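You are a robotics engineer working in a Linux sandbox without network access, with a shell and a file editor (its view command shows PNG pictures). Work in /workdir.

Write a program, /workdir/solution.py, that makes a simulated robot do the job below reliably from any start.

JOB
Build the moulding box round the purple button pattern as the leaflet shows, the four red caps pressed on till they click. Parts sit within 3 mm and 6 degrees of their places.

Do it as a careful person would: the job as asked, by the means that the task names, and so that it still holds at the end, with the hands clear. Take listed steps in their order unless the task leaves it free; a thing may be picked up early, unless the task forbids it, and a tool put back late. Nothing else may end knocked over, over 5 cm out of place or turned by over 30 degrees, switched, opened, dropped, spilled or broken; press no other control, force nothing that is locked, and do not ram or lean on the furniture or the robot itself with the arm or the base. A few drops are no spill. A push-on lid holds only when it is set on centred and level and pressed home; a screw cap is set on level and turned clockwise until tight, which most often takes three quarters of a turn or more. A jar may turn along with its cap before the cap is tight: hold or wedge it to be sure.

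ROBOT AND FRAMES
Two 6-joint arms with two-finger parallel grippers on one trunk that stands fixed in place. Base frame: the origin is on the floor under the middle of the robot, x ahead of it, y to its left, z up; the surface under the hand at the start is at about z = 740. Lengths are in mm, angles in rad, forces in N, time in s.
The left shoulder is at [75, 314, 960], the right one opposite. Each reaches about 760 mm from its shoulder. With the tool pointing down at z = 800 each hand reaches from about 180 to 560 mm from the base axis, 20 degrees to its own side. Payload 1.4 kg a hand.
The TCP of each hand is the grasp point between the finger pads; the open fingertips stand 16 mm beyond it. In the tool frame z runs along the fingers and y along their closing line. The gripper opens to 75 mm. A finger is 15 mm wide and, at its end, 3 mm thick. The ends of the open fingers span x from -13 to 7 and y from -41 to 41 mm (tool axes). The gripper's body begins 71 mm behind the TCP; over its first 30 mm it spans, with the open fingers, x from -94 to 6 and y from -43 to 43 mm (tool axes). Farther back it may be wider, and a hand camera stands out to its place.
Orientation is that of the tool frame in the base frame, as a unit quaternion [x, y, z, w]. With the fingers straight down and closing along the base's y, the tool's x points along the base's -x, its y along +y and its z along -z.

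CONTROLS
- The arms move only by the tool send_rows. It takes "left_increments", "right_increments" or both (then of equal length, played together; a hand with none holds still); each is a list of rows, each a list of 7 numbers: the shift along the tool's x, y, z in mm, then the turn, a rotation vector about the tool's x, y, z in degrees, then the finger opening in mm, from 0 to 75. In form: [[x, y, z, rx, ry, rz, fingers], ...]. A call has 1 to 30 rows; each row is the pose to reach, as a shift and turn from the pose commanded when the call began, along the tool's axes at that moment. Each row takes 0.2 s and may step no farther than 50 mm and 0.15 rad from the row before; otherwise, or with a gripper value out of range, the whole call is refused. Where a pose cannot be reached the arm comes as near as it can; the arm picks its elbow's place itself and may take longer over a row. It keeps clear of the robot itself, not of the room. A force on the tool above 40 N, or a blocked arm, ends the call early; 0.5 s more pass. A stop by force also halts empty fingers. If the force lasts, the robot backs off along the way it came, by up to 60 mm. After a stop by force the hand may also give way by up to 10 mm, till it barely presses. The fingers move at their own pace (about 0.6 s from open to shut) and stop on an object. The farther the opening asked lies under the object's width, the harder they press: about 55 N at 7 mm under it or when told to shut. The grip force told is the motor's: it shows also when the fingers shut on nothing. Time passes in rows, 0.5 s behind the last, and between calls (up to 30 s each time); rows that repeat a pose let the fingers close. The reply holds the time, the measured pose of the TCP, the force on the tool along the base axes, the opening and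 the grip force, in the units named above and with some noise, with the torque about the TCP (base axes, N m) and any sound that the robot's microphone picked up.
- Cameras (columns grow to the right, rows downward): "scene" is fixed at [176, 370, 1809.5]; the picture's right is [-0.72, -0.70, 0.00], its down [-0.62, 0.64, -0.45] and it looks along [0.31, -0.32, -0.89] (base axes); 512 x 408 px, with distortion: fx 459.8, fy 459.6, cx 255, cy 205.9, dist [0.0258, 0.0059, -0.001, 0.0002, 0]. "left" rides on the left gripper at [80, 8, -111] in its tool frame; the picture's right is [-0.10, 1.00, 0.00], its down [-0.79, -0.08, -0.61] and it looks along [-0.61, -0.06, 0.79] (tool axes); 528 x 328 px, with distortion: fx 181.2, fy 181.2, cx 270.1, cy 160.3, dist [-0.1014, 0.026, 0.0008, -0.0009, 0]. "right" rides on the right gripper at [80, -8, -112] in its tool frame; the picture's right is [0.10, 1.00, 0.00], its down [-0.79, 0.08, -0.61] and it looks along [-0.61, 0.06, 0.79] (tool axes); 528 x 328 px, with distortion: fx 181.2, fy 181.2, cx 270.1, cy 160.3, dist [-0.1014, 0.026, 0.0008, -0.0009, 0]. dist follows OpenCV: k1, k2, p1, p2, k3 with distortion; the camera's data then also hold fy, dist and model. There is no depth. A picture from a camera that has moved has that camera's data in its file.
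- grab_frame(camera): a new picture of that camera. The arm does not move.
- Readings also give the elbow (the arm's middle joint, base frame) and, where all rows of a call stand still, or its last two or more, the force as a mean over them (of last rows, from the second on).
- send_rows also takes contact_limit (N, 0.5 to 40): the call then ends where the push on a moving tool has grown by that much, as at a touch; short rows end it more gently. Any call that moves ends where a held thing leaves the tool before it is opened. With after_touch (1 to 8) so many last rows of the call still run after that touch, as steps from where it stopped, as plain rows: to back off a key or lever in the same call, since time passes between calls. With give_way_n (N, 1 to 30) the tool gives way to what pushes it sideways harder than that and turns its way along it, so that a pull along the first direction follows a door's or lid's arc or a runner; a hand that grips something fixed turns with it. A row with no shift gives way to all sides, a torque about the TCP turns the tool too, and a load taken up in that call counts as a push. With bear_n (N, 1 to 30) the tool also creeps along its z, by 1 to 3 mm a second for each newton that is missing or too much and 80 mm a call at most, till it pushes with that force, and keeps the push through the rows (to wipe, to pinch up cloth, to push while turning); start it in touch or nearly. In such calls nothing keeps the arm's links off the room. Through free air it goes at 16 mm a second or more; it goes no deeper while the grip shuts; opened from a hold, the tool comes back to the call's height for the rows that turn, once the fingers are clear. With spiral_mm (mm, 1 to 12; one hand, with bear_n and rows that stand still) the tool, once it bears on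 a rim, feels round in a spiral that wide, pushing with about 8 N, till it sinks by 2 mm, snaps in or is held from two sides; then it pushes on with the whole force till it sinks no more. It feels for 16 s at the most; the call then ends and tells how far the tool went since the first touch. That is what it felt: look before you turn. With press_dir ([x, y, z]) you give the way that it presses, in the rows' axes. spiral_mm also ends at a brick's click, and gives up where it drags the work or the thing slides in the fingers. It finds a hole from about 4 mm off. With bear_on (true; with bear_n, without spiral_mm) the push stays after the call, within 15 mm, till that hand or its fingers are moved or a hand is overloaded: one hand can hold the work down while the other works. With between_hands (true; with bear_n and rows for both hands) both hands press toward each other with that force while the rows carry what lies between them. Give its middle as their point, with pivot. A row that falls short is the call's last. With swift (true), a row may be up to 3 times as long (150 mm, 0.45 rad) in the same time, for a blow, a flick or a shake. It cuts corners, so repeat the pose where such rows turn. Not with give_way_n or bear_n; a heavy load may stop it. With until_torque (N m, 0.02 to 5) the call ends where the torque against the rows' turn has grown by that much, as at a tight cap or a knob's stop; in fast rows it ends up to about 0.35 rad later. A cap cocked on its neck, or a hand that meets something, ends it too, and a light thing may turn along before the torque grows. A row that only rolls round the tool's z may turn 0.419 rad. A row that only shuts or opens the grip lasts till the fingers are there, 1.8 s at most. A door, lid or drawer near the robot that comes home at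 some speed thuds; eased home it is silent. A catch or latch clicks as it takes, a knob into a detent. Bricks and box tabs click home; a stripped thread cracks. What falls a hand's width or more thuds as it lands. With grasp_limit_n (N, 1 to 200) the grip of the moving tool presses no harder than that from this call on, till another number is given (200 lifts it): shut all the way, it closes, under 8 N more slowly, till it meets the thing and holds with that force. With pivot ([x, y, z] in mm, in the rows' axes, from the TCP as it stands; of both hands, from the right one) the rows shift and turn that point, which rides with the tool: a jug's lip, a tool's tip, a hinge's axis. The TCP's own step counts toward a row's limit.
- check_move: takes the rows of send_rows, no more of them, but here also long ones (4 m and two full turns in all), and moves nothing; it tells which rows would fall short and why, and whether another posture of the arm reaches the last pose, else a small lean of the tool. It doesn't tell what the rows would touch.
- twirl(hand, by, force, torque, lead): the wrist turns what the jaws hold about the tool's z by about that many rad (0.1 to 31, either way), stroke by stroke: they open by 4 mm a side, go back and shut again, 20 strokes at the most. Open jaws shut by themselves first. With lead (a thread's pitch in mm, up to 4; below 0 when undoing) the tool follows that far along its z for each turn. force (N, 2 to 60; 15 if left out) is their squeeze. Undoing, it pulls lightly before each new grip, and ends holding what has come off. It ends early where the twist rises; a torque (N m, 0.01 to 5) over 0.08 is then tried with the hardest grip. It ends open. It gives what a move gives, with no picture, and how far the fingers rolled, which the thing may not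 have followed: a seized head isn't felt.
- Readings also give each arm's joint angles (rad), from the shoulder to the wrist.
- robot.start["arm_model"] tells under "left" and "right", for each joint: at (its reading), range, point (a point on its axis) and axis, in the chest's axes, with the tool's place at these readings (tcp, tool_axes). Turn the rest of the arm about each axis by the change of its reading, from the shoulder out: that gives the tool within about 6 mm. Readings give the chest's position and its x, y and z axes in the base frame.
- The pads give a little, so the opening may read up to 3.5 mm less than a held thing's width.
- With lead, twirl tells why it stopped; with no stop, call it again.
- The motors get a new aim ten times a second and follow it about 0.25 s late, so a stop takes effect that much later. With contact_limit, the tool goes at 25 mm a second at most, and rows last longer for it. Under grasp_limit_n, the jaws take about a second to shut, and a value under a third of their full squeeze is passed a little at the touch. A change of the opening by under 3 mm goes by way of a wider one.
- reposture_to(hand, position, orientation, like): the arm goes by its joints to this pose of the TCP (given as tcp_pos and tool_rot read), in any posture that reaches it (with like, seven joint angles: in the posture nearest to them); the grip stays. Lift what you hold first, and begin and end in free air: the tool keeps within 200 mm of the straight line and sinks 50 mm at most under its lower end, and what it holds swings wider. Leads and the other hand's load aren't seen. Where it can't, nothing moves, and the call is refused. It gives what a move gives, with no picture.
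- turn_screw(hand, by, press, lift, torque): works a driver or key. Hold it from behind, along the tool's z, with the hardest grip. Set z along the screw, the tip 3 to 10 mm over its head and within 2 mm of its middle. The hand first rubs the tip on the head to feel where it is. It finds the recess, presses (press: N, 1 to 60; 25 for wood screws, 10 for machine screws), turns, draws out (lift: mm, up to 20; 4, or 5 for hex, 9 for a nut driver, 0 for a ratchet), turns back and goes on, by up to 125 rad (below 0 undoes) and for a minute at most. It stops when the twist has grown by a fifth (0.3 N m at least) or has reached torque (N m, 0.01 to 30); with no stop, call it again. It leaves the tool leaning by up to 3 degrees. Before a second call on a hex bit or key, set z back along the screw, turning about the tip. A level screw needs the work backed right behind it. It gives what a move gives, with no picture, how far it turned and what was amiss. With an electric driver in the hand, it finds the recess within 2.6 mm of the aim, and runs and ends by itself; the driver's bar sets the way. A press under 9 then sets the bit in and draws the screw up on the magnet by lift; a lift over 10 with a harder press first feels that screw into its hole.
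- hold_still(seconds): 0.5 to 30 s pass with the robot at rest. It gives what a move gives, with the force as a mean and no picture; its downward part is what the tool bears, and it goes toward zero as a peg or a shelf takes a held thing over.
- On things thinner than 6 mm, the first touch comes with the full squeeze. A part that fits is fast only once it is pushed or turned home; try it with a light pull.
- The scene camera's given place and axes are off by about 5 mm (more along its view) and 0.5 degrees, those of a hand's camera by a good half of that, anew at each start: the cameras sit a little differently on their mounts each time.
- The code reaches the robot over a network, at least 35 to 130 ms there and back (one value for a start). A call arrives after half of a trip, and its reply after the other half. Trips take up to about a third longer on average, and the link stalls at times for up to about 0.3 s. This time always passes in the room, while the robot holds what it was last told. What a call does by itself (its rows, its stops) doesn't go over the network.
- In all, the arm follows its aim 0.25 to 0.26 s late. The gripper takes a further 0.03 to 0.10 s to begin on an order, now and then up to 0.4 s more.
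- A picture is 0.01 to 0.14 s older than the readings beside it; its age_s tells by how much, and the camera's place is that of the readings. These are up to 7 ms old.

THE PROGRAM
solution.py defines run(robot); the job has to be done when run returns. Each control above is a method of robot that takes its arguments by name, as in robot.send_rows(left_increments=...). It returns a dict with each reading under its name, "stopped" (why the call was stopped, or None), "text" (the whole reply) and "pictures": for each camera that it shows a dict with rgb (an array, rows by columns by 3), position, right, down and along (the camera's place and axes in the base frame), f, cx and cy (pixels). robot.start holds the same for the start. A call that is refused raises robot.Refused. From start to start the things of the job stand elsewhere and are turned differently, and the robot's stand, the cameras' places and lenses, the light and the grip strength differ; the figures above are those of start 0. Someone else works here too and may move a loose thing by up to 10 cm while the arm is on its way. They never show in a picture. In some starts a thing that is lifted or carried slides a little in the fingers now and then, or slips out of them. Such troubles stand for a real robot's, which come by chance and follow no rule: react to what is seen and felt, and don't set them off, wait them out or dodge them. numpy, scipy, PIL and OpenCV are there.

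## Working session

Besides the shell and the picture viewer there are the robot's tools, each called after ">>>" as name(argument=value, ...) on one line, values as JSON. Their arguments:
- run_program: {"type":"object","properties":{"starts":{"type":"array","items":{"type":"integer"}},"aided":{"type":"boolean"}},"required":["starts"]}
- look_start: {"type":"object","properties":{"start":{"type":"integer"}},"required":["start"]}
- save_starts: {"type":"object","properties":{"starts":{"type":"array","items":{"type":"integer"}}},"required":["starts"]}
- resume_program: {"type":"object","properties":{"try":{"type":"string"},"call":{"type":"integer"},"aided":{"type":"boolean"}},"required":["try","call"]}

Start 0 reads:
time_s: 0.0
left_tcp_pos: [228.4, 498.8, 1001.8]
left_tool_rot: [-0.005, 1.0, 0.005, -0.008]
left_contact_force: [0.9, 0.5, 0.1]
left_ft_torque: [0.06, 0.02, -0.01]
left_width: 75.2
left_finger_force: 0.0
left_joint angles: [-0.742, 0.079, 0.0, 1.662, 1.407, 1.588, -0.731]
left_elbow: [90.9, 323.5, 1224.6]
right_tcp_pos: [318.7, -99.9, 973.2]
right_tool_rot: [-0.009, 1.0, 0.005, 0.007]
right_contact_force: [-0.2, -0.6, -0.2]
right_ft_torque: [0.05, 0.0, 0.01]
right_width: 74.8
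right_finger_force: 0.0
right_joint angles: [0.586, 0.335, 0.0, 1.456, 1.333, 1.569, 0.567]
right_elbow: [148.8, -240.8, 1207.1]
chest position: [-0.1, 0.1, 960.2]
chest axes: [[1.0, 0.0004, 0.0], [-0.0004, 1.0, 0.0], [0.0, 0.0, 1.0]]
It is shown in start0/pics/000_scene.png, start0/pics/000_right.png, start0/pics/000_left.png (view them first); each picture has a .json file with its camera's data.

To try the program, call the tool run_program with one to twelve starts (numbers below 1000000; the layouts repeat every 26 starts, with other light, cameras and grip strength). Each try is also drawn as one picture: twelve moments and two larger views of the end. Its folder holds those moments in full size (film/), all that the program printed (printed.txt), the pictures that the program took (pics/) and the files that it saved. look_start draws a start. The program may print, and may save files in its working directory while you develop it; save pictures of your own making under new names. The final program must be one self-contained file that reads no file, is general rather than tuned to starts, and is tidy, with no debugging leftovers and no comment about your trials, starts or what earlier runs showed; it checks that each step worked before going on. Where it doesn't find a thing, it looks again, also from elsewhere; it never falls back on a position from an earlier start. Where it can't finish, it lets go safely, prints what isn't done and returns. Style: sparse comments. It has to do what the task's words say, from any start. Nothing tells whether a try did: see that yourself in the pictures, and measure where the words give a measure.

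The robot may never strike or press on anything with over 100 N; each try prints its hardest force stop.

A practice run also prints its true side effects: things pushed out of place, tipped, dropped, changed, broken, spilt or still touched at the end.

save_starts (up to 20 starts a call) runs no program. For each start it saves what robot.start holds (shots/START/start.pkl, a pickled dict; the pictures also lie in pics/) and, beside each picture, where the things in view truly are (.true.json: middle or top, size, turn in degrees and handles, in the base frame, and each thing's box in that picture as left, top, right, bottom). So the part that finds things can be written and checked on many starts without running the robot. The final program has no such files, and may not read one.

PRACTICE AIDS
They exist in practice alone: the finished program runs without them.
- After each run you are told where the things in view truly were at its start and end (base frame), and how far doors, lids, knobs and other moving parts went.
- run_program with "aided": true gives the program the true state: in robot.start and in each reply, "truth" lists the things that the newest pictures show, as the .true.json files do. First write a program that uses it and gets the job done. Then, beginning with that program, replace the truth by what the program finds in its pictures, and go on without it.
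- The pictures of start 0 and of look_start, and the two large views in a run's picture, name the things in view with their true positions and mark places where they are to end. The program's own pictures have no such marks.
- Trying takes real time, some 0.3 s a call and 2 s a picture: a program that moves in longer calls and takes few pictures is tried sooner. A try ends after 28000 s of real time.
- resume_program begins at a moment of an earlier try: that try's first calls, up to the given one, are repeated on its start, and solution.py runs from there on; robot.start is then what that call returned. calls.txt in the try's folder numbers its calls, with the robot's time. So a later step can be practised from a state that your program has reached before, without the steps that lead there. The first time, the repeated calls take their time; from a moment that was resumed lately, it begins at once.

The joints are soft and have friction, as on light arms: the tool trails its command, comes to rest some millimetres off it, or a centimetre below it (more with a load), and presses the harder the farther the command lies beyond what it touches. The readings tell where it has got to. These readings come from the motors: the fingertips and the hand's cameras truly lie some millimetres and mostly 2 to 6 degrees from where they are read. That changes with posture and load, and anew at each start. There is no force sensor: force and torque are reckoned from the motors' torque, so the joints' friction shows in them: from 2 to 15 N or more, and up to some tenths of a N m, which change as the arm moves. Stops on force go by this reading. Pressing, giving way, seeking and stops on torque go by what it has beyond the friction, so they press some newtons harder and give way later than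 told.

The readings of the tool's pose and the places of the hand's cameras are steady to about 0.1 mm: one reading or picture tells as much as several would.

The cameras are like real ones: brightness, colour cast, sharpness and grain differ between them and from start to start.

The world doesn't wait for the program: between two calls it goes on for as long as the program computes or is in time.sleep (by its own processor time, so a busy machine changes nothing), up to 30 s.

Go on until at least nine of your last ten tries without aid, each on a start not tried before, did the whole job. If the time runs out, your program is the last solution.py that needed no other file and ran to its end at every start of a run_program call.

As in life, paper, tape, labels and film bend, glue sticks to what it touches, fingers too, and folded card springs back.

```bash
cd /workdir; ls -laR . | head -50; cat start0/pics/*.json; nproc; free -g; python3 -c "import cv2, numpy, scipy; print(cv2.__version__, numpy.__version__, scipy.__version__)"
```

```text
.:
total 16
drwxr-xr-x  4 agent agent 4096 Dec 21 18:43 .
drwxr-xr-x 22 root  root  4096 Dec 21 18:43 ..
drwxr-xr-x  2 agent agent 4096 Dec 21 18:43 pics
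drwxr-xr-x  3 agent agent 4096 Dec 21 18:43 start0

./pics:
total 8
drwxr-xr-x 2 agent agent 4096 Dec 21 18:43 .
drwxr-xr-x 4 agent agent 4096 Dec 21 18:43 ..

./start0:
total 12
drwxr-xr-x 3 agent agent 4096 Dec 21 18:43 .
drwxr-xr-x 4 agent agent 4096 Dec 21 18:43 ..
drwxr-xr-x 2 agent agent 4096 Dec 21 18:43 pics

./start0/pics:
total 816
drwxr-xr-x 2 agent agent   4096 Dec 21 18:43 .
drwxr-xr-x 3 agent agent   4096 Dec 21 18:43 ..
-rw-r--r-- 1 agent agent    273 Jan  1  1970 000_left.json
-rw-r--r-- 1 agent agent 240613 Jan  1  1970 000_left.png
-rw-r--r-- 1 agent agent    272 Jan  1  1970 000_right.json
-rw-r--r-- 1 agent agent 255115 Jan  1  1970 000_right.png
-rw-r--r-- 1 agent agent    274 Jan  1  1970 000_scene.json
-rw-r--r-- 1 agent agent 312727 Jan  1  1970 000_scene.png
{"position": [150.0, 504.0, 1114.8], "right": [0.0861, 0.9962, 0.0095], "down": [0.7975, -0.0747, 0.5985], "along": [0.597, -0.0439, -0.801], "f": 181.2, "cx": 270.1, "cy": 160.3, "fy": 181.2, "dist": [-0.1014, 0.026, 0.0008, -0.0009, 0], "model": "radial", "age_s": 0.026}{"position": [237.6, -110.0, 1084.1], "right": [-0.1159, 0.9932, 0.0092], "down": [0.7776, 0.085, 0.623], "along": [0.618, 0.0794, -0.7822], "f": 181.2, "cx": 270.1, "cy": 160.3, "fy": 181.2, "dist": [-0.1014, 0.026, 0.0008, -0.0009, 0], "model": "radial", "age_s": 0.044}{"position": [176.0, 370.0, 1809.5], "right": [-0.7173, -0.6967, 0.0], "down": [-0.6223, 0.6406, -0.4499], "along": [0.3134, -0.3227, -0.8931], "f": 459.8, "cx": 255.0, "cy": 205.9, "fy": 459.6, "dist": [0.0258, 0.0059, -0.001, 0.0002, 0], "model": "radial", "age_s": 0.024}2
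               total        used        free      shared  buff/cache   available
Mem:               3           0           3           0           0           3
Swap:              0           0           0
4.12.0 2.3.5 1.16.1
```

View /workdir/start0/pics/000_scene.png

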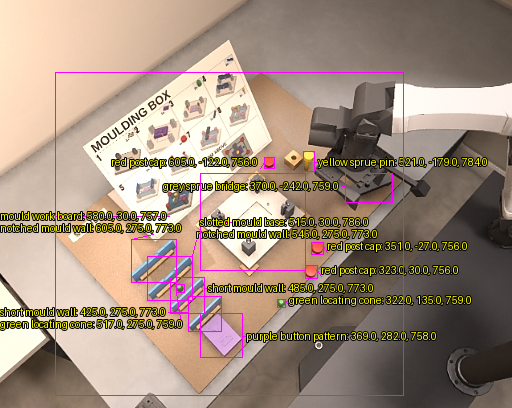

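View /workdir/start0/pics/000_right.png

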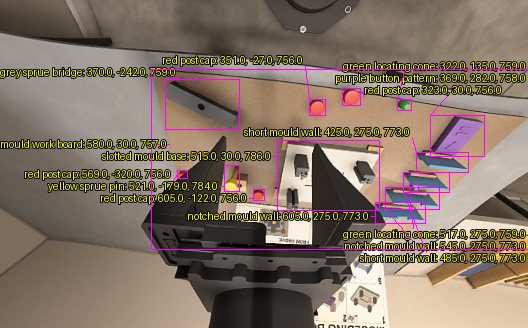

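View /workdir/start0/pics/000_left.png

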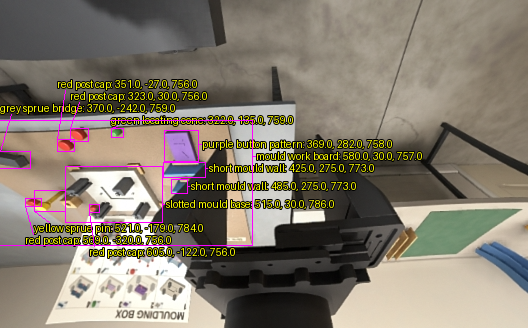

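>>> save_starts(starts=[0,1,2,3,4,5,6,7,8,9,10,11,12,13,14,15,16,17,18,19])

```text
shots/0: start.pkl, pics/000_scene.true.json, pics/000_right.true.json, pics/000_left.true.json
shots/1: start.pkl, pics/000_scene.true.json, pics/000_right.true.json, pics/000_left.true.json
shots/2: start.pkl, pics/000_scene.true.json, pics/000_right.true.json, pics/000_left.true.json
shots/3: start.pkl, pics/000_scene.true.json, pics/000_right.true.json, pics/000_left.true.json
shots/4: start.pkl, pics/000_scene.true.json, pics/000_right.true.json, pics/000_left.true.json
shots/5: start.pkl, pics/000_scene.true.json, pics/000_right.true.json, pics/000_left.true.json
shots/6: start.pkl, pics/000_scene.true.json, pics/000_right.true.json, pics/000_left.true.json
shots/7: start.pkl, pics/000_scene.true.json, pics/000_right.true.json, pics/000_left.true.json
shots/8: start.pkl, pics/000_scene.true.json, pics/000_right.true.json, pics/000_left.true.json
shots/9: start.pkl, pics/000_scene.true.json, pics/000_right.true.json, pics/000_left.true.json
shots/10: start.pkl, pics/000_scene.true.json, pics/000_right.true.json, pics/000_left.true.json
shots/11: start.pkl, pics/000_scene.true.json, pics/000_right.true.json, pics/000_left.true.json
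shots/12: start.pkl, pics/000_scene.true.json, pics/000_right.true.json, pics/000_left.true.json
shots/13: start.pkl, pics/000_scene.true.json, pics/000_right.true.json, pics/000_left.true.json
shots/14: start.pkl, pics/000_scene.true.json, pics/000_right.true.json, pics/000_left.true.json
shots/15: start.pkl, pics/000_scene.true.json, pics/000_right.true.json, pics/000_left.true.json
shots/16: start.pkl, pics/000_scene.true.json, pics/000_right.true.json, pics/000_left.true.json
shots/17: start.pkl, pics/000_scene.true.json, pics/000_right.true.json, pics/000_left.true.json
shots/18: start.pkl, pics/000_scene.true.json, pics/000_right.true.json, pics/000_left.true.json
shots/19: start.pkl, pics/000_scene.true.json, pics/000_right.true.json, pics/000_left.true.json
```

>>> save_starts(starts=[20,21,22,23,24,25])

```text
shots/20: start.pkl, pics/000_scene.true.json, pics/000_right.true.json, pics/000_left.true.json
shots/21: start.pkl, pics/000_scene.true.json, pics/000_right.true.json, pics/000_left.true.json
shots/22: start.pkl, pics/000_scene.true.json, pics/000_right.true.json, pics/000_left.true.json
shots/23: start.pkl, pics/000_scene.true.json, pics/000_right.true.json, pics/000_left.true.json
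shots/24: start.pkl, pics/000_scene.true.json, pics/000_right.true.json, pics/000_left.true.json
shots/25: start.pkl, pics/000_scene.true.json, pics/000_right.true.json, pics/000_left.true.json
```

```bash
cd /workdir; ls shots/0 shots/0/pics; cat shots/0/pics/000_scene.true.json; echo; python3 -c "
import pickle
d=pickle.load(open('shots/0/start.pkl','rb'))
for k,v in d.items():
    if k=='pictures':
        for c,p in v.items(): print(c,{a:(b.shape if a=='rgb' else b) for a,b in p.items()})
    else: print(k,repr(v))
"
mkdir -p w; python3 -c "
import cv2
im=cv2.imread('shots/0/pics/000_scene.png')
cv2.imwrite('w/a.png',cv2.resize(im[30:400,50:420],None,fx=4,fy=4,interpolation=cv2.INTER_CUBIC))
"
```

```text
shots/0:
pics
start.pkl

shots/0/pics:
000_left.json
000_left.png
000_left.true.json
000_right.json
000_right.png
000_right.true.json
000_scene.json
000_scene.png
000_scene.true.json
{"time_s": 0.0, "things": [{"name": "purple button pattern", "centre": [369.0, 282.0, 758.0], "size": [80.0, 54.0, 18.0], "yaw": 179.0, "tilt": 0, "foot_top_z": [749.0, 767.0], "box": [200, 313, 242, 357]}, {"name": "green locating cone", "centre": [517.0, 275.0, 759.0], "size": [16.0, 16.0, 20.0], "yaw": -149.0, "tilt": 0, "foot_top_z": [749.0, 769.0], "box": [176, 284, 184, 292]}, {"name": "notched mould wall", "centre": [545.0, 275.0, 773.0], "size": [125.0, 6.0, 48.0], "yaw": -90.0, "tilt": 0, "foot_top_z": [749.0, 796.0], "box": [147, 256, 192, 300]}, {"name": "short mould wall", "centre": [425.0, 275.0, 773.0], "size": [93.0, 6.0, 48.0], "yaw": -90.0, "tilt": 0, "foot_top_z": [749.0, 796.0], "box": [188, 296, 221, 331]}, {"name": "green locating cone", "centre": [322.0, 135.0, 759.0], "size": [16.0, 16.0, 20.0], "yaw": -106.0, "tilt": 0, "foot_top_z": [749.0, 769.0], "box": [277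, 299, 285, 307]}, {"name": "notched mould wall", "centre": [605.0, 275.0, 773.0], "size": [125.0, 6.0, 48.0], "yaw": -90.0, "tilt": 0, "foot_top_z": [749.0, 796.0], "box": [131, 239, 176, 282]}, {"name": "short mould wall", "centre": [485.0, 275.0, 773.0], "size": [93.0, 6.0, 48.0], "yaw": -90.0, "tilt": 0, "foot_top_z": [749.0, 796.0], "box": [170, 277, 204, 313]}, {"name": "grey sprue bridge", "centre": [370.0, -242.0, 759.0], "size": [30.0, 132.0, 21.0], "yaw": -23.0, "tilt": 0, "foot_top_z": [749.0, 770.0], "box": [345, 173, 392, 202]}, {"name": "yellow sprue pin", "centre": [521.0, -179.0, 784.0], "size": [26.0, 26.0, 71.0], "yaw": -17.0, "tilt": 0, "foot_top_z": [749.0, 820.0], "box": [303, 151, 314, 171]}, {"name": "red post cap", "centre": [569.0, -320.0, 756.0], "size": [28.0, 28.0, 14.0], "yaw": -137.0, "tilt": 0, "foot_top_z": [749.0, 763.0]}, {"name": "red post cap", "centre": [323.0, 30.0, 756.0], "size": [28.0, 28.0, 14.0], "yaw": -59.0, "tilt": 0, "foot_top_z": [749.0, 763.0], "box": [305, 265, 317, 278]}, {"name": "red post cap", "centre": [605.0, -122.0, 756.0], "size": [28.0, 28.0, 14.0], "yaw": -31.0, "tilt": 0, "foot_top_z": [749.0, 763.0], "box": [264, 157, 274, 168]}, {"name": "red post cap", "centre": [351.0, -27.0, 756.0], "size": [28.0, 28.0, 14.0], "yaw": -139.0, "tilt": 0, "foot_top_z": [749.0, 763.0], "box": [311, 242, 323, 254]}, {"name": "slotted mould base", "centre": [515.0, 30.0, 786.0], "size": [200.0, 170.0, 75.0], "yaw": -90.0, "tilt": 0, "foot_top_z": [749.0, 824.0], "box": [200, 173, 305, 270]}, {"name": "mould work board", "centre": [580.0, 30.0, 757.0], "size": [740.0, 530.0, 35.0], "yaw": -90.0, "tilt": 0, "foot_top_z": [740.0, 775.0], "box": [55, 72, 403, 395]}]}
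stopped None
text 'time_s: 0.0\nleft_tcp_pos: [228.4, 498.8, 1001.8]\nleft_tool_rot: [-0.005, 1.0, 0.005, -0.008]\nleft_contact_force: [0.9, 0.5, 0.1]\nleft_ft_torque: [0.06, 0.02, -0.01]\nleft_width: 75.2\nleft_finger_force: 0.0\nleft_joint angles: [-0.742, 0.079, 0.0, 1.662, 1.407, 1.588, -0.731]\nleft_elbow: [90.9, 323.5, 1224.6]\nright_tcp_pos: [318.7, -99.9, 973.2]\nright_tool_rot: [-0.009, 1.0, 0.005, 0.007]\nright_contact_force: [-0.2, -0.6, -0.2]\nright_ft_torque: [0.05, 0.0, 0.01]\nright_width: 74.8\nright_finger_force: 0.0\nright_joint angles: [0.586, 0.335, 0.0, 1.456, 1.333, 1.569, 0.567]\nright_elbow: [148.8, -240.8, 1207.1]\nchest position: [-0.1, 0.1, 960.2]\nchest axes: [[1.0, 0.0004, 0.0], [-0.0004, 1.0, 0.0], [0.0, 0.0, 1.0]]'
time_s 0.0
left_tcp_pos [228.4, 498.8, 1001.8]
left_tool_rot [-0.005, 1.0, 0.005, -0.008]
left_contact_force [0.9, 0.5, 0.1]
left_ft_torque [0.06, 0.02, -0.01]
left_width 75.2
left_finger_force 0.0
left_joint angles [-0.742, 0.079, 0.0, 1.662, 1.407, 1.588, -0.731]
left_elbow [90.9, 323.5, 1224.6]
right_tcp_pos [318.7, -99.9, 973.2]
right_tool_rot [-0.009, 1.0, 0.005, 0.007]
right_contact_force [-0.2, -0.6, -0.2]
right_ft_torque [0.05, 0.0, 0.01]
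right_width 74.8
right_finger_force 0.0
right_joint angles [0.586, 0.335, 0.0, 1.456, 1.333, 1.569, 0.567]
right_elbow [148.8, -240.8, 1207.1]
chest position [-0.1, 0.1, 960.2]
chest axes [[1.0, 0.0004, 0.0], [-0.0004, 1.0, 0.0], [0.0, 0.0, 1.0]]
scene {'position': array([ 176. ,  370. , 1809.5]), 'right': array([-0.7173, -0.6967,  0.    ]), 'down': array([-0.6223,  0.6406, -0.4499]), 'along': array([ 0.3134, -0.3227, -0.8931]), 'f': 459.8, 'cx': 255.0, 'cy': 205.9, 'fy': 459.6, 'dist': array([ 0.0258,  0.0059, -0.001 ,  0.0002,  0.    ]), 'model': 'radial', 'age_s': 0.024, 'rgb': (408, 512, 3)}
right {'position': array([ 237.6, -110. , 1084.1]), 'right': array([-0.1159,  0.9932,  0.0092]), 'down': array([0.7776, 0.085 , 0.623 ]), 'along': array([ 0.618 ,  0.0794, -0.7822]), 'f': 181.2, 'cx': 270.1, 'cy': 160.3, 'fy': 181.2, 'dist': array([-0.1014,  0.026 ,  0.0008, -0.0009,  0.    ]), 'model': 'radial', 'age_s': 0.044, 'rgb': (328, 528, 3)}
left {'position': array([ 150. ,  504. , 1114.8]), 'right': array([0.0861, 0.9962, 0.0095]), 'down': array([ 0.7975, -0.0747,  0.5985]), 'along': array([ 0.597 , -0.0439, -0.801 ]), 'f': 181.2, 'cx': 270.1, 'cy': 160.3, 'fy': 181.2, 'dist': array([-0.1014,  0.026 ,  0.0008, -0.0009,  0.    ]), 'model': 'radial', 'age_s': 0.026, 'rgb': (328, 528, 3)}
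arm_model {'left': {'at': [-0.74229, 0.07802, 0.0, 1.6612, 1.40674, 1.5886, -0.73129], 'range': [[-2.58309, 3.01942], [-1.53589, 2.05949], [0.0, 0.0], [0.03491, 3.05433], [-1.53589, 1.53589], [0.03491, 3.10669], [-2.05949, 2.05949]], 'point': [[60.0, 300.0, -40.9], [74.8, 313.5, 0.0], [74.8, 313.5, 0.0], [89.9, 327.4, 263.2], [275.3, 497.5, 281.3], [304.2, 524.0, 207.1], [274.5, 497.6, 172.0]], 'axis': [[0.0, 0.0, -1.0], [-0.6759, 0.737, 0.0], [0.0, 0.0, 0.0], [-0.6759, 0.737, 0.0], [-0.6759, 0.737, 0.0], [0.737, 0.6759, -0.0043], [0.0152, -0.0102, 0.9998]], 'slides': [False, False, False, False, False, False, False], 'tcp': [228.6, 498.5, 41.7], 'tool_axes': [[-0.9998, -0.0109, 0.0151], [-0.0108, 0.9999, 0.0104], [-0.0152, 0.0102, -0.9998]]}, 'right': {'at': [0.58573, 0.33545, 0.0, 1.45613, 1.33326, 1.56975, 0.5681], 'range': [[-2.58309, 3.01942], [-1.53589, 2.05949], [0.0, 0.0], [0.03491, 3.05433], [-1.53589, 1.53589], [0.03491, 3.10669], [-2.05949, 2.05949]], 'point': [[60.0, -300.0, -40.9], [76.7, -288.9, 0.0], [76.7, -288.9, 0.0], [149.1, -240.9, 249.3], [359.2, -101.5, 254.2], [393.2, -79.0, 180.9], [360.8, -100.5, 144.9]], 'axis': [[0.0, 0.0, 1.0], [-0.5527, 0.8334, 0.0], [0.0, 0.0, 0.0], [-0.5527, 0.8334, 0.0], [-0.5527, 0.8334, 0.0], [-0.8332, -0.5527, -0.0168], [0.0135, 0.0101, -0.9999]], 'slides': [False, False, False, False, False, False, False], 'tcp': [318.5, -99.9, 13.3], 'tool_axes': [[-0.9998, -0.0175, -0.0136], [-0.0176, 0.9998, 0.0099], [0.0135, 0.0101, -0.9999]]}}
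```

View /workdir/w/a.png

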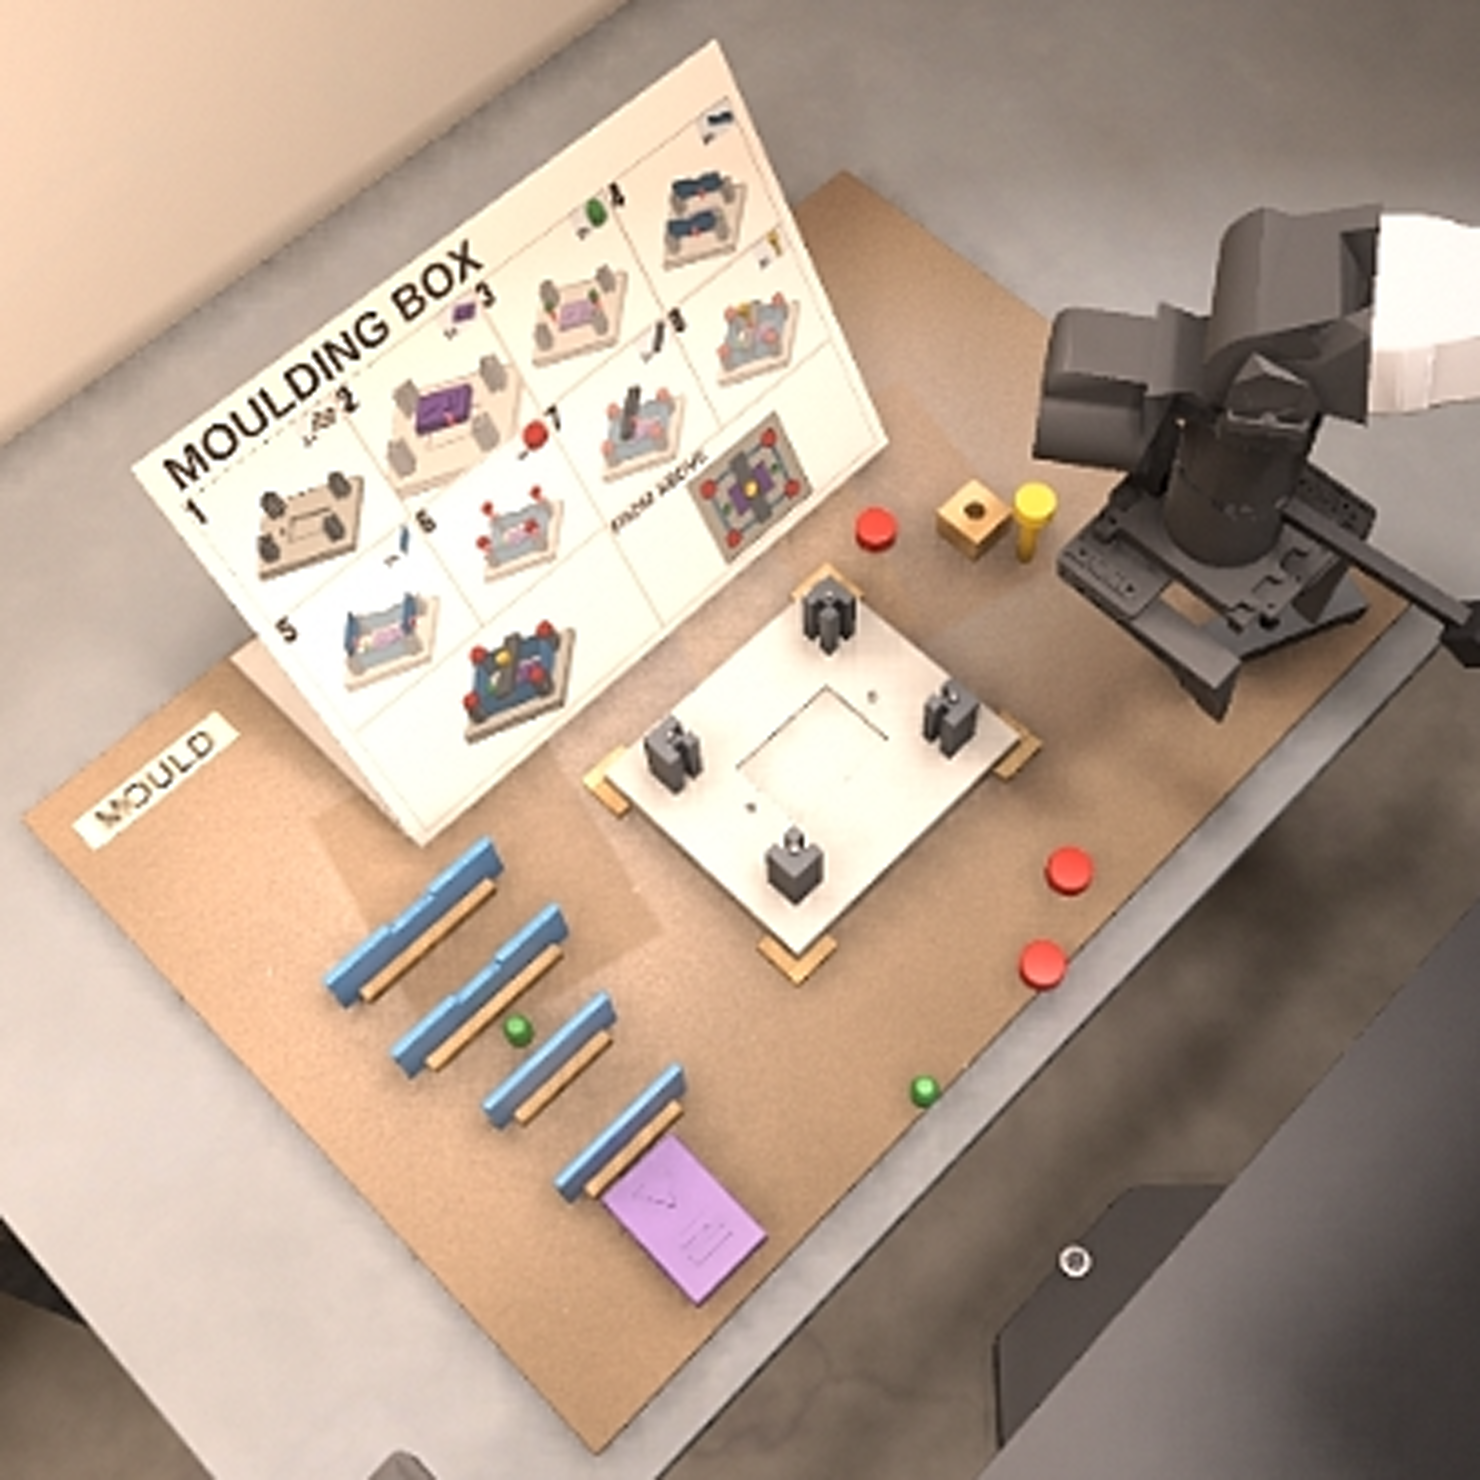

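```bash
cd /workdir; python3 -c "
import cv2, numpy as np
for g in range(3):
    ims=[cv2.imread(f'shots/{i}/pics/000_scene.png') for i in range(g*9,min(26,g*9+9))]
    while len(ims)<9: ims.append(np.zeros_like(ims[0]))
    for k,im in enumerate(ims): cv2.putText(im,str(g*9+k),(5,20),0,0.7,(0,0,255),2)
    cv2.imwrite(f'w/m{g}.png',np.vstack([np.hstack(ims[r*3:r*3+3]) for r in range(3)]))
"
python3 -c "
import json,glob
for i in range(26):
    T={}
    for c in ['scene','left','right']:
        for t in json.load(open(f'shots/{i}/pics/000_{c}.true.json'))['things']:
            T[(t['name'],tuple(t['centre']))]=t
    print(i, ' | '.join(f\"{k[0].split()[0][:3]}{k[0].split()[-1][:3]} {int(k[1][0])},{int(k[1][1])},{int(k[1][2])} y{int(t['yaw'])}\"+(f' T{t[\"tilt\"]}' if t['tilt'] else '') for k,t in sorted(T.items())))
"
```

```text
0 grecon 322,135,759 y-106 | grecon 517,275,759 y-149 | grebri 370,-242,759 y-23 | mouboa 580,30,757 y-90 | notwal 545,275,773 y-90 | notwal 605,275,773 y-90 | purpat 369,282,758 y179 | redcap 323,30,756 y-59 | redcap 351,-27,756 y-139 | redcap 569,-320,756 y-137 | redcap 605,-122,756 y-31 | showal 425,275,773 y-90 | showal 485,275,773 y-90 | slobas 515,30,786 y-90 | yelpin 521,-179,784 y-17
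1 grecon 460,-266,759 y65 | grecon 487,-52,759 y-178 | grebri 660,-293,756 y-115 T5 | notwal 645,325,773 y-90 | notwal 705,325,773 y-90 | purpat 439,219,758 y-3 | redcap 423,-137,756 y-174 | redcap 511,-279,756 y93 | redcap 554,-78,756 y75 | redcap 614,-186,756 y-90 | showal 525,325,773 y-90 | showal 585,325,773 y-90 | slobas 615,80,786 y-90 | yelpin 473,115,784 y-47
2 grecon 338,158,759 y-73 | grecon 355,-166,759 y-38 | grebri 574,-288,757 y178 T3 | mouboa 580,30,757 y-90 | notwal 545,275,773 y-90 | notwal 605,275,773 y-90 | purpat 334,-63,758 y109 | redcap 330,-331,756 y177 | redcap 380,-243,756 y-60 | redcap 465,-395,747 y9 | redcap 486,-216,756 y-106 | showal 425,275,773 y-90 | showal 485,275,773 y-90 | slobas 515,30,786 y-90 | yelpin 392,-320,784 y158
3 grecon 381,55,759 y152 | grecon 606,-194,759 y150 | grebri 383,-427,759 y-114 | mouboa 580,-70,757 y-90 | notwal 545,175,773 y-90 | notwal 605,175,773 y-90 | purpat 328,-49,758 y-3 | redcap 387,-206,756 y-86 | redcap 472,-216,756 y95 | redcap 486,-285,756 y104 | redcap 621,-320,756 y98 | showal 425,175,773 y-90 | showal 485,175,773 y-90 | slobas 515,-70,786 y-90 | yelpin 556,-327,784 y97
4 grecon 423,-285,759 y-65 | grecon 691,267,759 y-113 | grebri 570,-308,759 y111 | mouboa 630,-20,757 y-90 | notwal 595,225,773 y-90 | notwal 655,225,773 y-90 | purpat 415,-20,758 y-90 | redcap 404,-198,756 y138 | redcap 427,-143,756 y140 | redcap 677,-369,756 y-56 | redcap 706,-289,756 y170 | showal 475,225,773 y-90 | showal 535,225,773 y-90 | slobas 565,-20,786 y-90 | yelpin 349,-53,775 y152
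5 grecon 454,306,759 y57 | grecon 456,102,759 y-162 | grebri 629,-287,759 y143 | notwal 595,225,773 y-90 | notwal 655,225,773 y-90 | purpat 412,2,758 y-170 | redcap 388,-153,756 y-118 | redcap 403,-95,756 y48 | redcap 498,-193,756 y171 | redcap 557,-160,756 y-167 | showal 475,225,773 y-90 | showal 535,225,773 y-90 | yelpin 662,-184,784 y65
6 grecon 439,108,759 y90 | grecon 542,-201,759 y94 | grebri 546,-288,755 y152 T4 | notwal 645,325,773 y-90 | notwal 705,325,773 y-90 | purpat 463,287,758 y-3 | redcap 406,54,753 y88 T26 | redcap 435,-275,756 y-115 | redcap 483,107,756 y-143 | redcap 656,-297,753 y-151 T30 | showal 525,325,773 y-90 | showal 585,325,773 y-90 | slobas 615,80,786 y-90 | yelpin 624,-224,784 y173
7 grecon 305,174,751 y130 T65 | grecon 385,-136,759 y179 | grebri 597,-339,756 y-122 T5 | mouboa 580,30,757 y-90 | notwal 545,275,773 y-90 | notwal 605,275,773 y-90 | purpat 343,101,758 y135 | redcap 303,-104,752 y-44 T22 | redcap 385,-214,756 y165 | redcap 463,-349,752 y-161 T26 | redcap 526,-122,756 y-142 | showal 425,275,773 y-90 | showal 485,275,773 y-90 | slobas 515,30,786 y-90 | yelpin 659,-253,784 y-160
8 grecon 406,280,759 y-119 | grecon 520,-231,759 y-63 | grebri 611,-205,756 y165 T3 | mouboa 630,130,757 y-90 | notwal 595,375,773 y-90 | notwal 655,375,773 y-90 | purpat 413,187,758 y-105 | redcap 440,-34,756 y-153 | redcap 452,-100,756 y94 | redcap 526,-102,756 y149 | redcap 649,-16,756 y-99 | showal 475,375,773 y-90 | showal 535,375,773 y-90 | slobas 565,130,786 y-90 | yelpin 483,-153,784 y63
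9 grecon 462,-356,759 y2 | grecon 580,125,759 y144 | grebri 658,-357,756 y-175 T3 | notwal 595,225,773 y-90 | notwal 655,225,773 y-90 | purpat 411,-294,758 y154 | redcap 509,-382,756 y144 | redcap 561,-201,756 y161 | redcap 570,-252,756 y-55 | redcap 575,-353,756 y169 | showal 475,225,773 y-90 | showal 535,225,773 y-90 | yelpin 651,-191,784 y-64
10 grecon 324,207,759 y-88 | grecon 399,84,759 y-99 | grebri 629,-212,759 y106 | notwal 545,375,773 y-90 | notwal 605,375,773 y-90 | purpat 336,285,758 y-177 | redcap 306,162,752 y-151 T27 | redcap 308,69,753 y-85 T30 | redcap 466,-104,756 y-156 | redcap 498,-6,756 y-13 | showal 425,375,773 y-90 | showal 485,375,773 y-90 | slobas 515,130,786 y-90 | yelpin 362,-45,784 y-145
11 grecon 253,-147,750 y-173 | grecon 456,-215,759 y-134 | grebri 498,-339,757 y6 T3 | moulea 694,-20,882 y-90 | mouboa 530,-20,757 y-90 | notwal 495,225,773 y-90 | notwal 555,225,773 y-90 | purpat 315,-20,758 y-90 | redcap 298,-158,756 y-75 | redcap 390,-369,756 y-171 | redcap 563,-188,756 y-64 | redcap 569,-329,756 y80 | showal 375,225,773 y-90 | showal 435,225,773 y-90 | slobas 465,-20,786 y-90 | yelpin 344,-384,784 y-14
12 grecon 453,-59,759 y-56 | grecon 480,-187,759 y-169 | grebri 696,-244,757 y7 T3 | notwal 595,325,773 y-90 | notwal 655,325,773 y-90 | purpat 407,87,758 y61 | redcap 376,-59,756 y-70 | redcap 556,-226,756 y72 | redcap 582,-324,747 y-51 | redcap 663,-74,756 y-104 | showal 475,325,773 y-90 | showal 535,325,773 y-90 | yelpin 374,-144,757 y-75 T78
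13 grecon 298,-78,750 y-178 | grecon 447,-213,759 y-102 | grebri 621,-392,759 y150 | notwal 545,175,773 y-90 | notwal 605,175,773 y-90 | purpat 365,57,758 y-73 | redcap 319,-174,756 y-62 | redcap 364,-435,756 y82 | redcap 477,-343,756 y-55 | redcap 481,-287,756 y59 | showal 425,175,773 y-90 | showal 485,175,773 y-90 | yelpin 537,-231,784 y-46
14 grecon 400,-208,759 y-65 | grecon 406,246,759 y-97 | grebri 605,-387,757 y178 T3 | moulea 744,-70,882 y-90 | mouboa 580,-70,757 y-90 | notwal 545,175,773 y-90 | notwal 605,175,773 y-90 | purpat 345,46,758 y-148 | redcap 310,-152,754 y153 T39 | redcap 322,-308,756 y-13 | redcap 399,-446,753 y-138 T32 | redcap 399,-247,756 y95 | showal 425,175,773 y-90 | showal 485,175,773 y-90 | slobas 515,-70,786 y-90 | yelpin 329,-390,784 y-58
15 grecon 313,39,759 y147 | grecon 407,165,759 y-157 | grebri 295,-83,759 y155 | mouboa 530,30,757 y-90 | notwal 495,275,773 y-90 | notwal 555,275,773 y-90 | purpat 286,188,758 y-63 | redcap 413,-116,756 y-172 | redcap 441,-234,756 y18 | redcap 468,-286,756 y177 | redcap 481,-346,753 y-22 T34 | showal 375,275,773 y-90 | showal 435,275,773 y-90 | slobas 465,30,786 y-90 | yelpin 520,-291,784 y-97
16 grecon 368,285,759 y-82 | grecon 402,338,759 y-7 | grebri 647,-180,759 y75 | mouboa 630,80,757 y-90 | notwal 595,325,773 y-90 | notwal 655,325,773 y-90 | purpat 385,44,758 y-80 | redcap 439,-211,756 y9 | redcap 444,134,756 y22 | redcap 545,-131,756 y-11 | redcap 609,-324,747 y107 | showal 475,325,773 y-90 | showal 535,325,773 y-90 | slobas 565,80,786 y-90 | yelpin 436,-279,784 y-159
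17 grecon 423,97,759 y-60 | grecon 621,205,759 y150 | grebri 522,-174,759 y91 | mouboa 630,80,757 y-90 | notwal 595,325,773 y-90 | notwal 655,325,773 y-90 | purpat 412,265,758 y-83 | redcap 407,-160,756 y-105 | redcap 574,-286,756 y-58 | redcap 607,-57,756 y-177 | redcap 645,-163,756 y-114 | showal 475,325,773 y-90 | showal 535,325,773 y-90 | slobas 565,80,786 y-90 | yelpin 373,-41,784 y-113
18 grecon 504,-63,759 y-115 | grecon 512,245,759 y-9 | grebri 703,-461,755 y21 T4 | notwal 645,175,773 y-90 | notwal 705,175,773 y-90 | purpat 452,155,758 y17 | redcap 409,-245,753 y8 T32 | redcap 537,-212,756 y-167 | redcap 551,-378,756 y5 | redcap 702,-318,756 y-40 | showal 525,175,773 y-90 | showal 585,175,773 y-90 | yelpin 492,-310,784 y57
19 grecon 508,303,759 y-106 | grebri 688,-251,757 y157 T3 | notwal 595,325,773 y-90 | notwal 655,325,773 y-90 | purpat 420,-5,758 y-148 | redcap 357,-140,753 y5 T28 | redcap 461,-263,756 y26 | redcap 506,-59,756 y63 | redcap 546,-169,756 y-127 | showal 475,325,773 y-90 | showal 535,325,773 y-90 | yelpin 667,-93,784 y-173
20 grecon 361,295,759 y103 | grecon 618,-252,759 y124 | grebri 633,-331,759 y117 | notwal 545,225,773 y-90 | notwal 605,225,773 y-90 | purpat 346,66,758 y-63 | redcap 305,-158,752 y-56 T25 | redcap 306,-240,752 y59 T26 | redcap 434,-153,756 y10 | redcap 591,-184,756 y129 | showal 425,225,773 y-90 | showal 485,225,773 y-90 | yelpin 466,-387,784 y1
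21 grecon 383,247,759 y-118 | grecon 565,223,759 y-101 | grebri 526,-284,755 y-173 T4 | notwal 595,325,773 y-90 | notwal 655,325,773 y-90 | purpat 412,-203,758 y-78 | redcap 356,173,752 y71 T27 | redcap 537,-132,756 y-76 | redcap 590,-299,752 y21 T27 | redcap 648,-192,756 y147 | showal 475,325,773 y-90 | showal 535,325,773 y-90 | yelpin 449,-280,784 y-69
22 grecon 425,-287,748 y166 T90 | grecon 622,375,759 y22 | grebri 564,-68,759 y163 | mouboa 630,130,757 y-90 | notwal 595,375,773 y-90 | notwal 655,375,773 y-90 | purpat 414,273,758 y-8 | redcap 416,-2,756 y155 | redcap 456,-195,756 y-136 | redcap 463,-95,756 y-95 | redcap 670,-207,756 y-110 | showal 475,375,773 y-90 | showal 535,375,773 y-90 | slobas 565,130,786 y-90 | yelpin 376,-194,784 y76
23 grecon 505,219,759 y126 | grecon 577,-152,759 y-17 | grebri 501,-313,759 y-106 | notwal 595,225,773 y-90 | notwal 655,225,773 y-90 | purpat 385,-32,758 y-135 | redcap 415,-423,747 y-53 | redcap 463,-203,756 y2 | redcap 559,-194,756 y-102 | redcap 608,-380,756 y92 | showal 475,225,773 y-90 | showal 535,225,773 y-90 | yelpin 451,-151,784 y-178
24 grecon 430,184,759 y-20 | grecon 569,-220,759 y-18 | grebri 619,-404,755 y-13 T4 | notwal 595,225,773 y-90 | notwal 655,225,773 y-90 | purpat 416,28,758 y52 | redcap 436,-296,756 y1 | redcap 506,-366,756 y-161 | redcap 528,-238,756 y21 | redcap 535,-287,756 y5 | showal 475,225,773 y-90 | showal 535,225,773 y-90 | yelpin 411,-96,784 y-176
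25 grecon 444,-182,759 y-35 | grecon 556,123,759 y169 | grebri 703,-344,757 y-172 T3 | notwal 595,225,773 y-90 | notwal 655,225,773 y-90 | purpat 405,136,758 y-15 | redcap 443,-267,756 y47 | redcap 514,-371,756 y102 | redcap 629,-264,756 y67 | redcap 636,-387,756 y-171 | showal 475,225,773 y-90 | showal 535,225,773 y-90 | yelpin 390,-303,784 y-100
```

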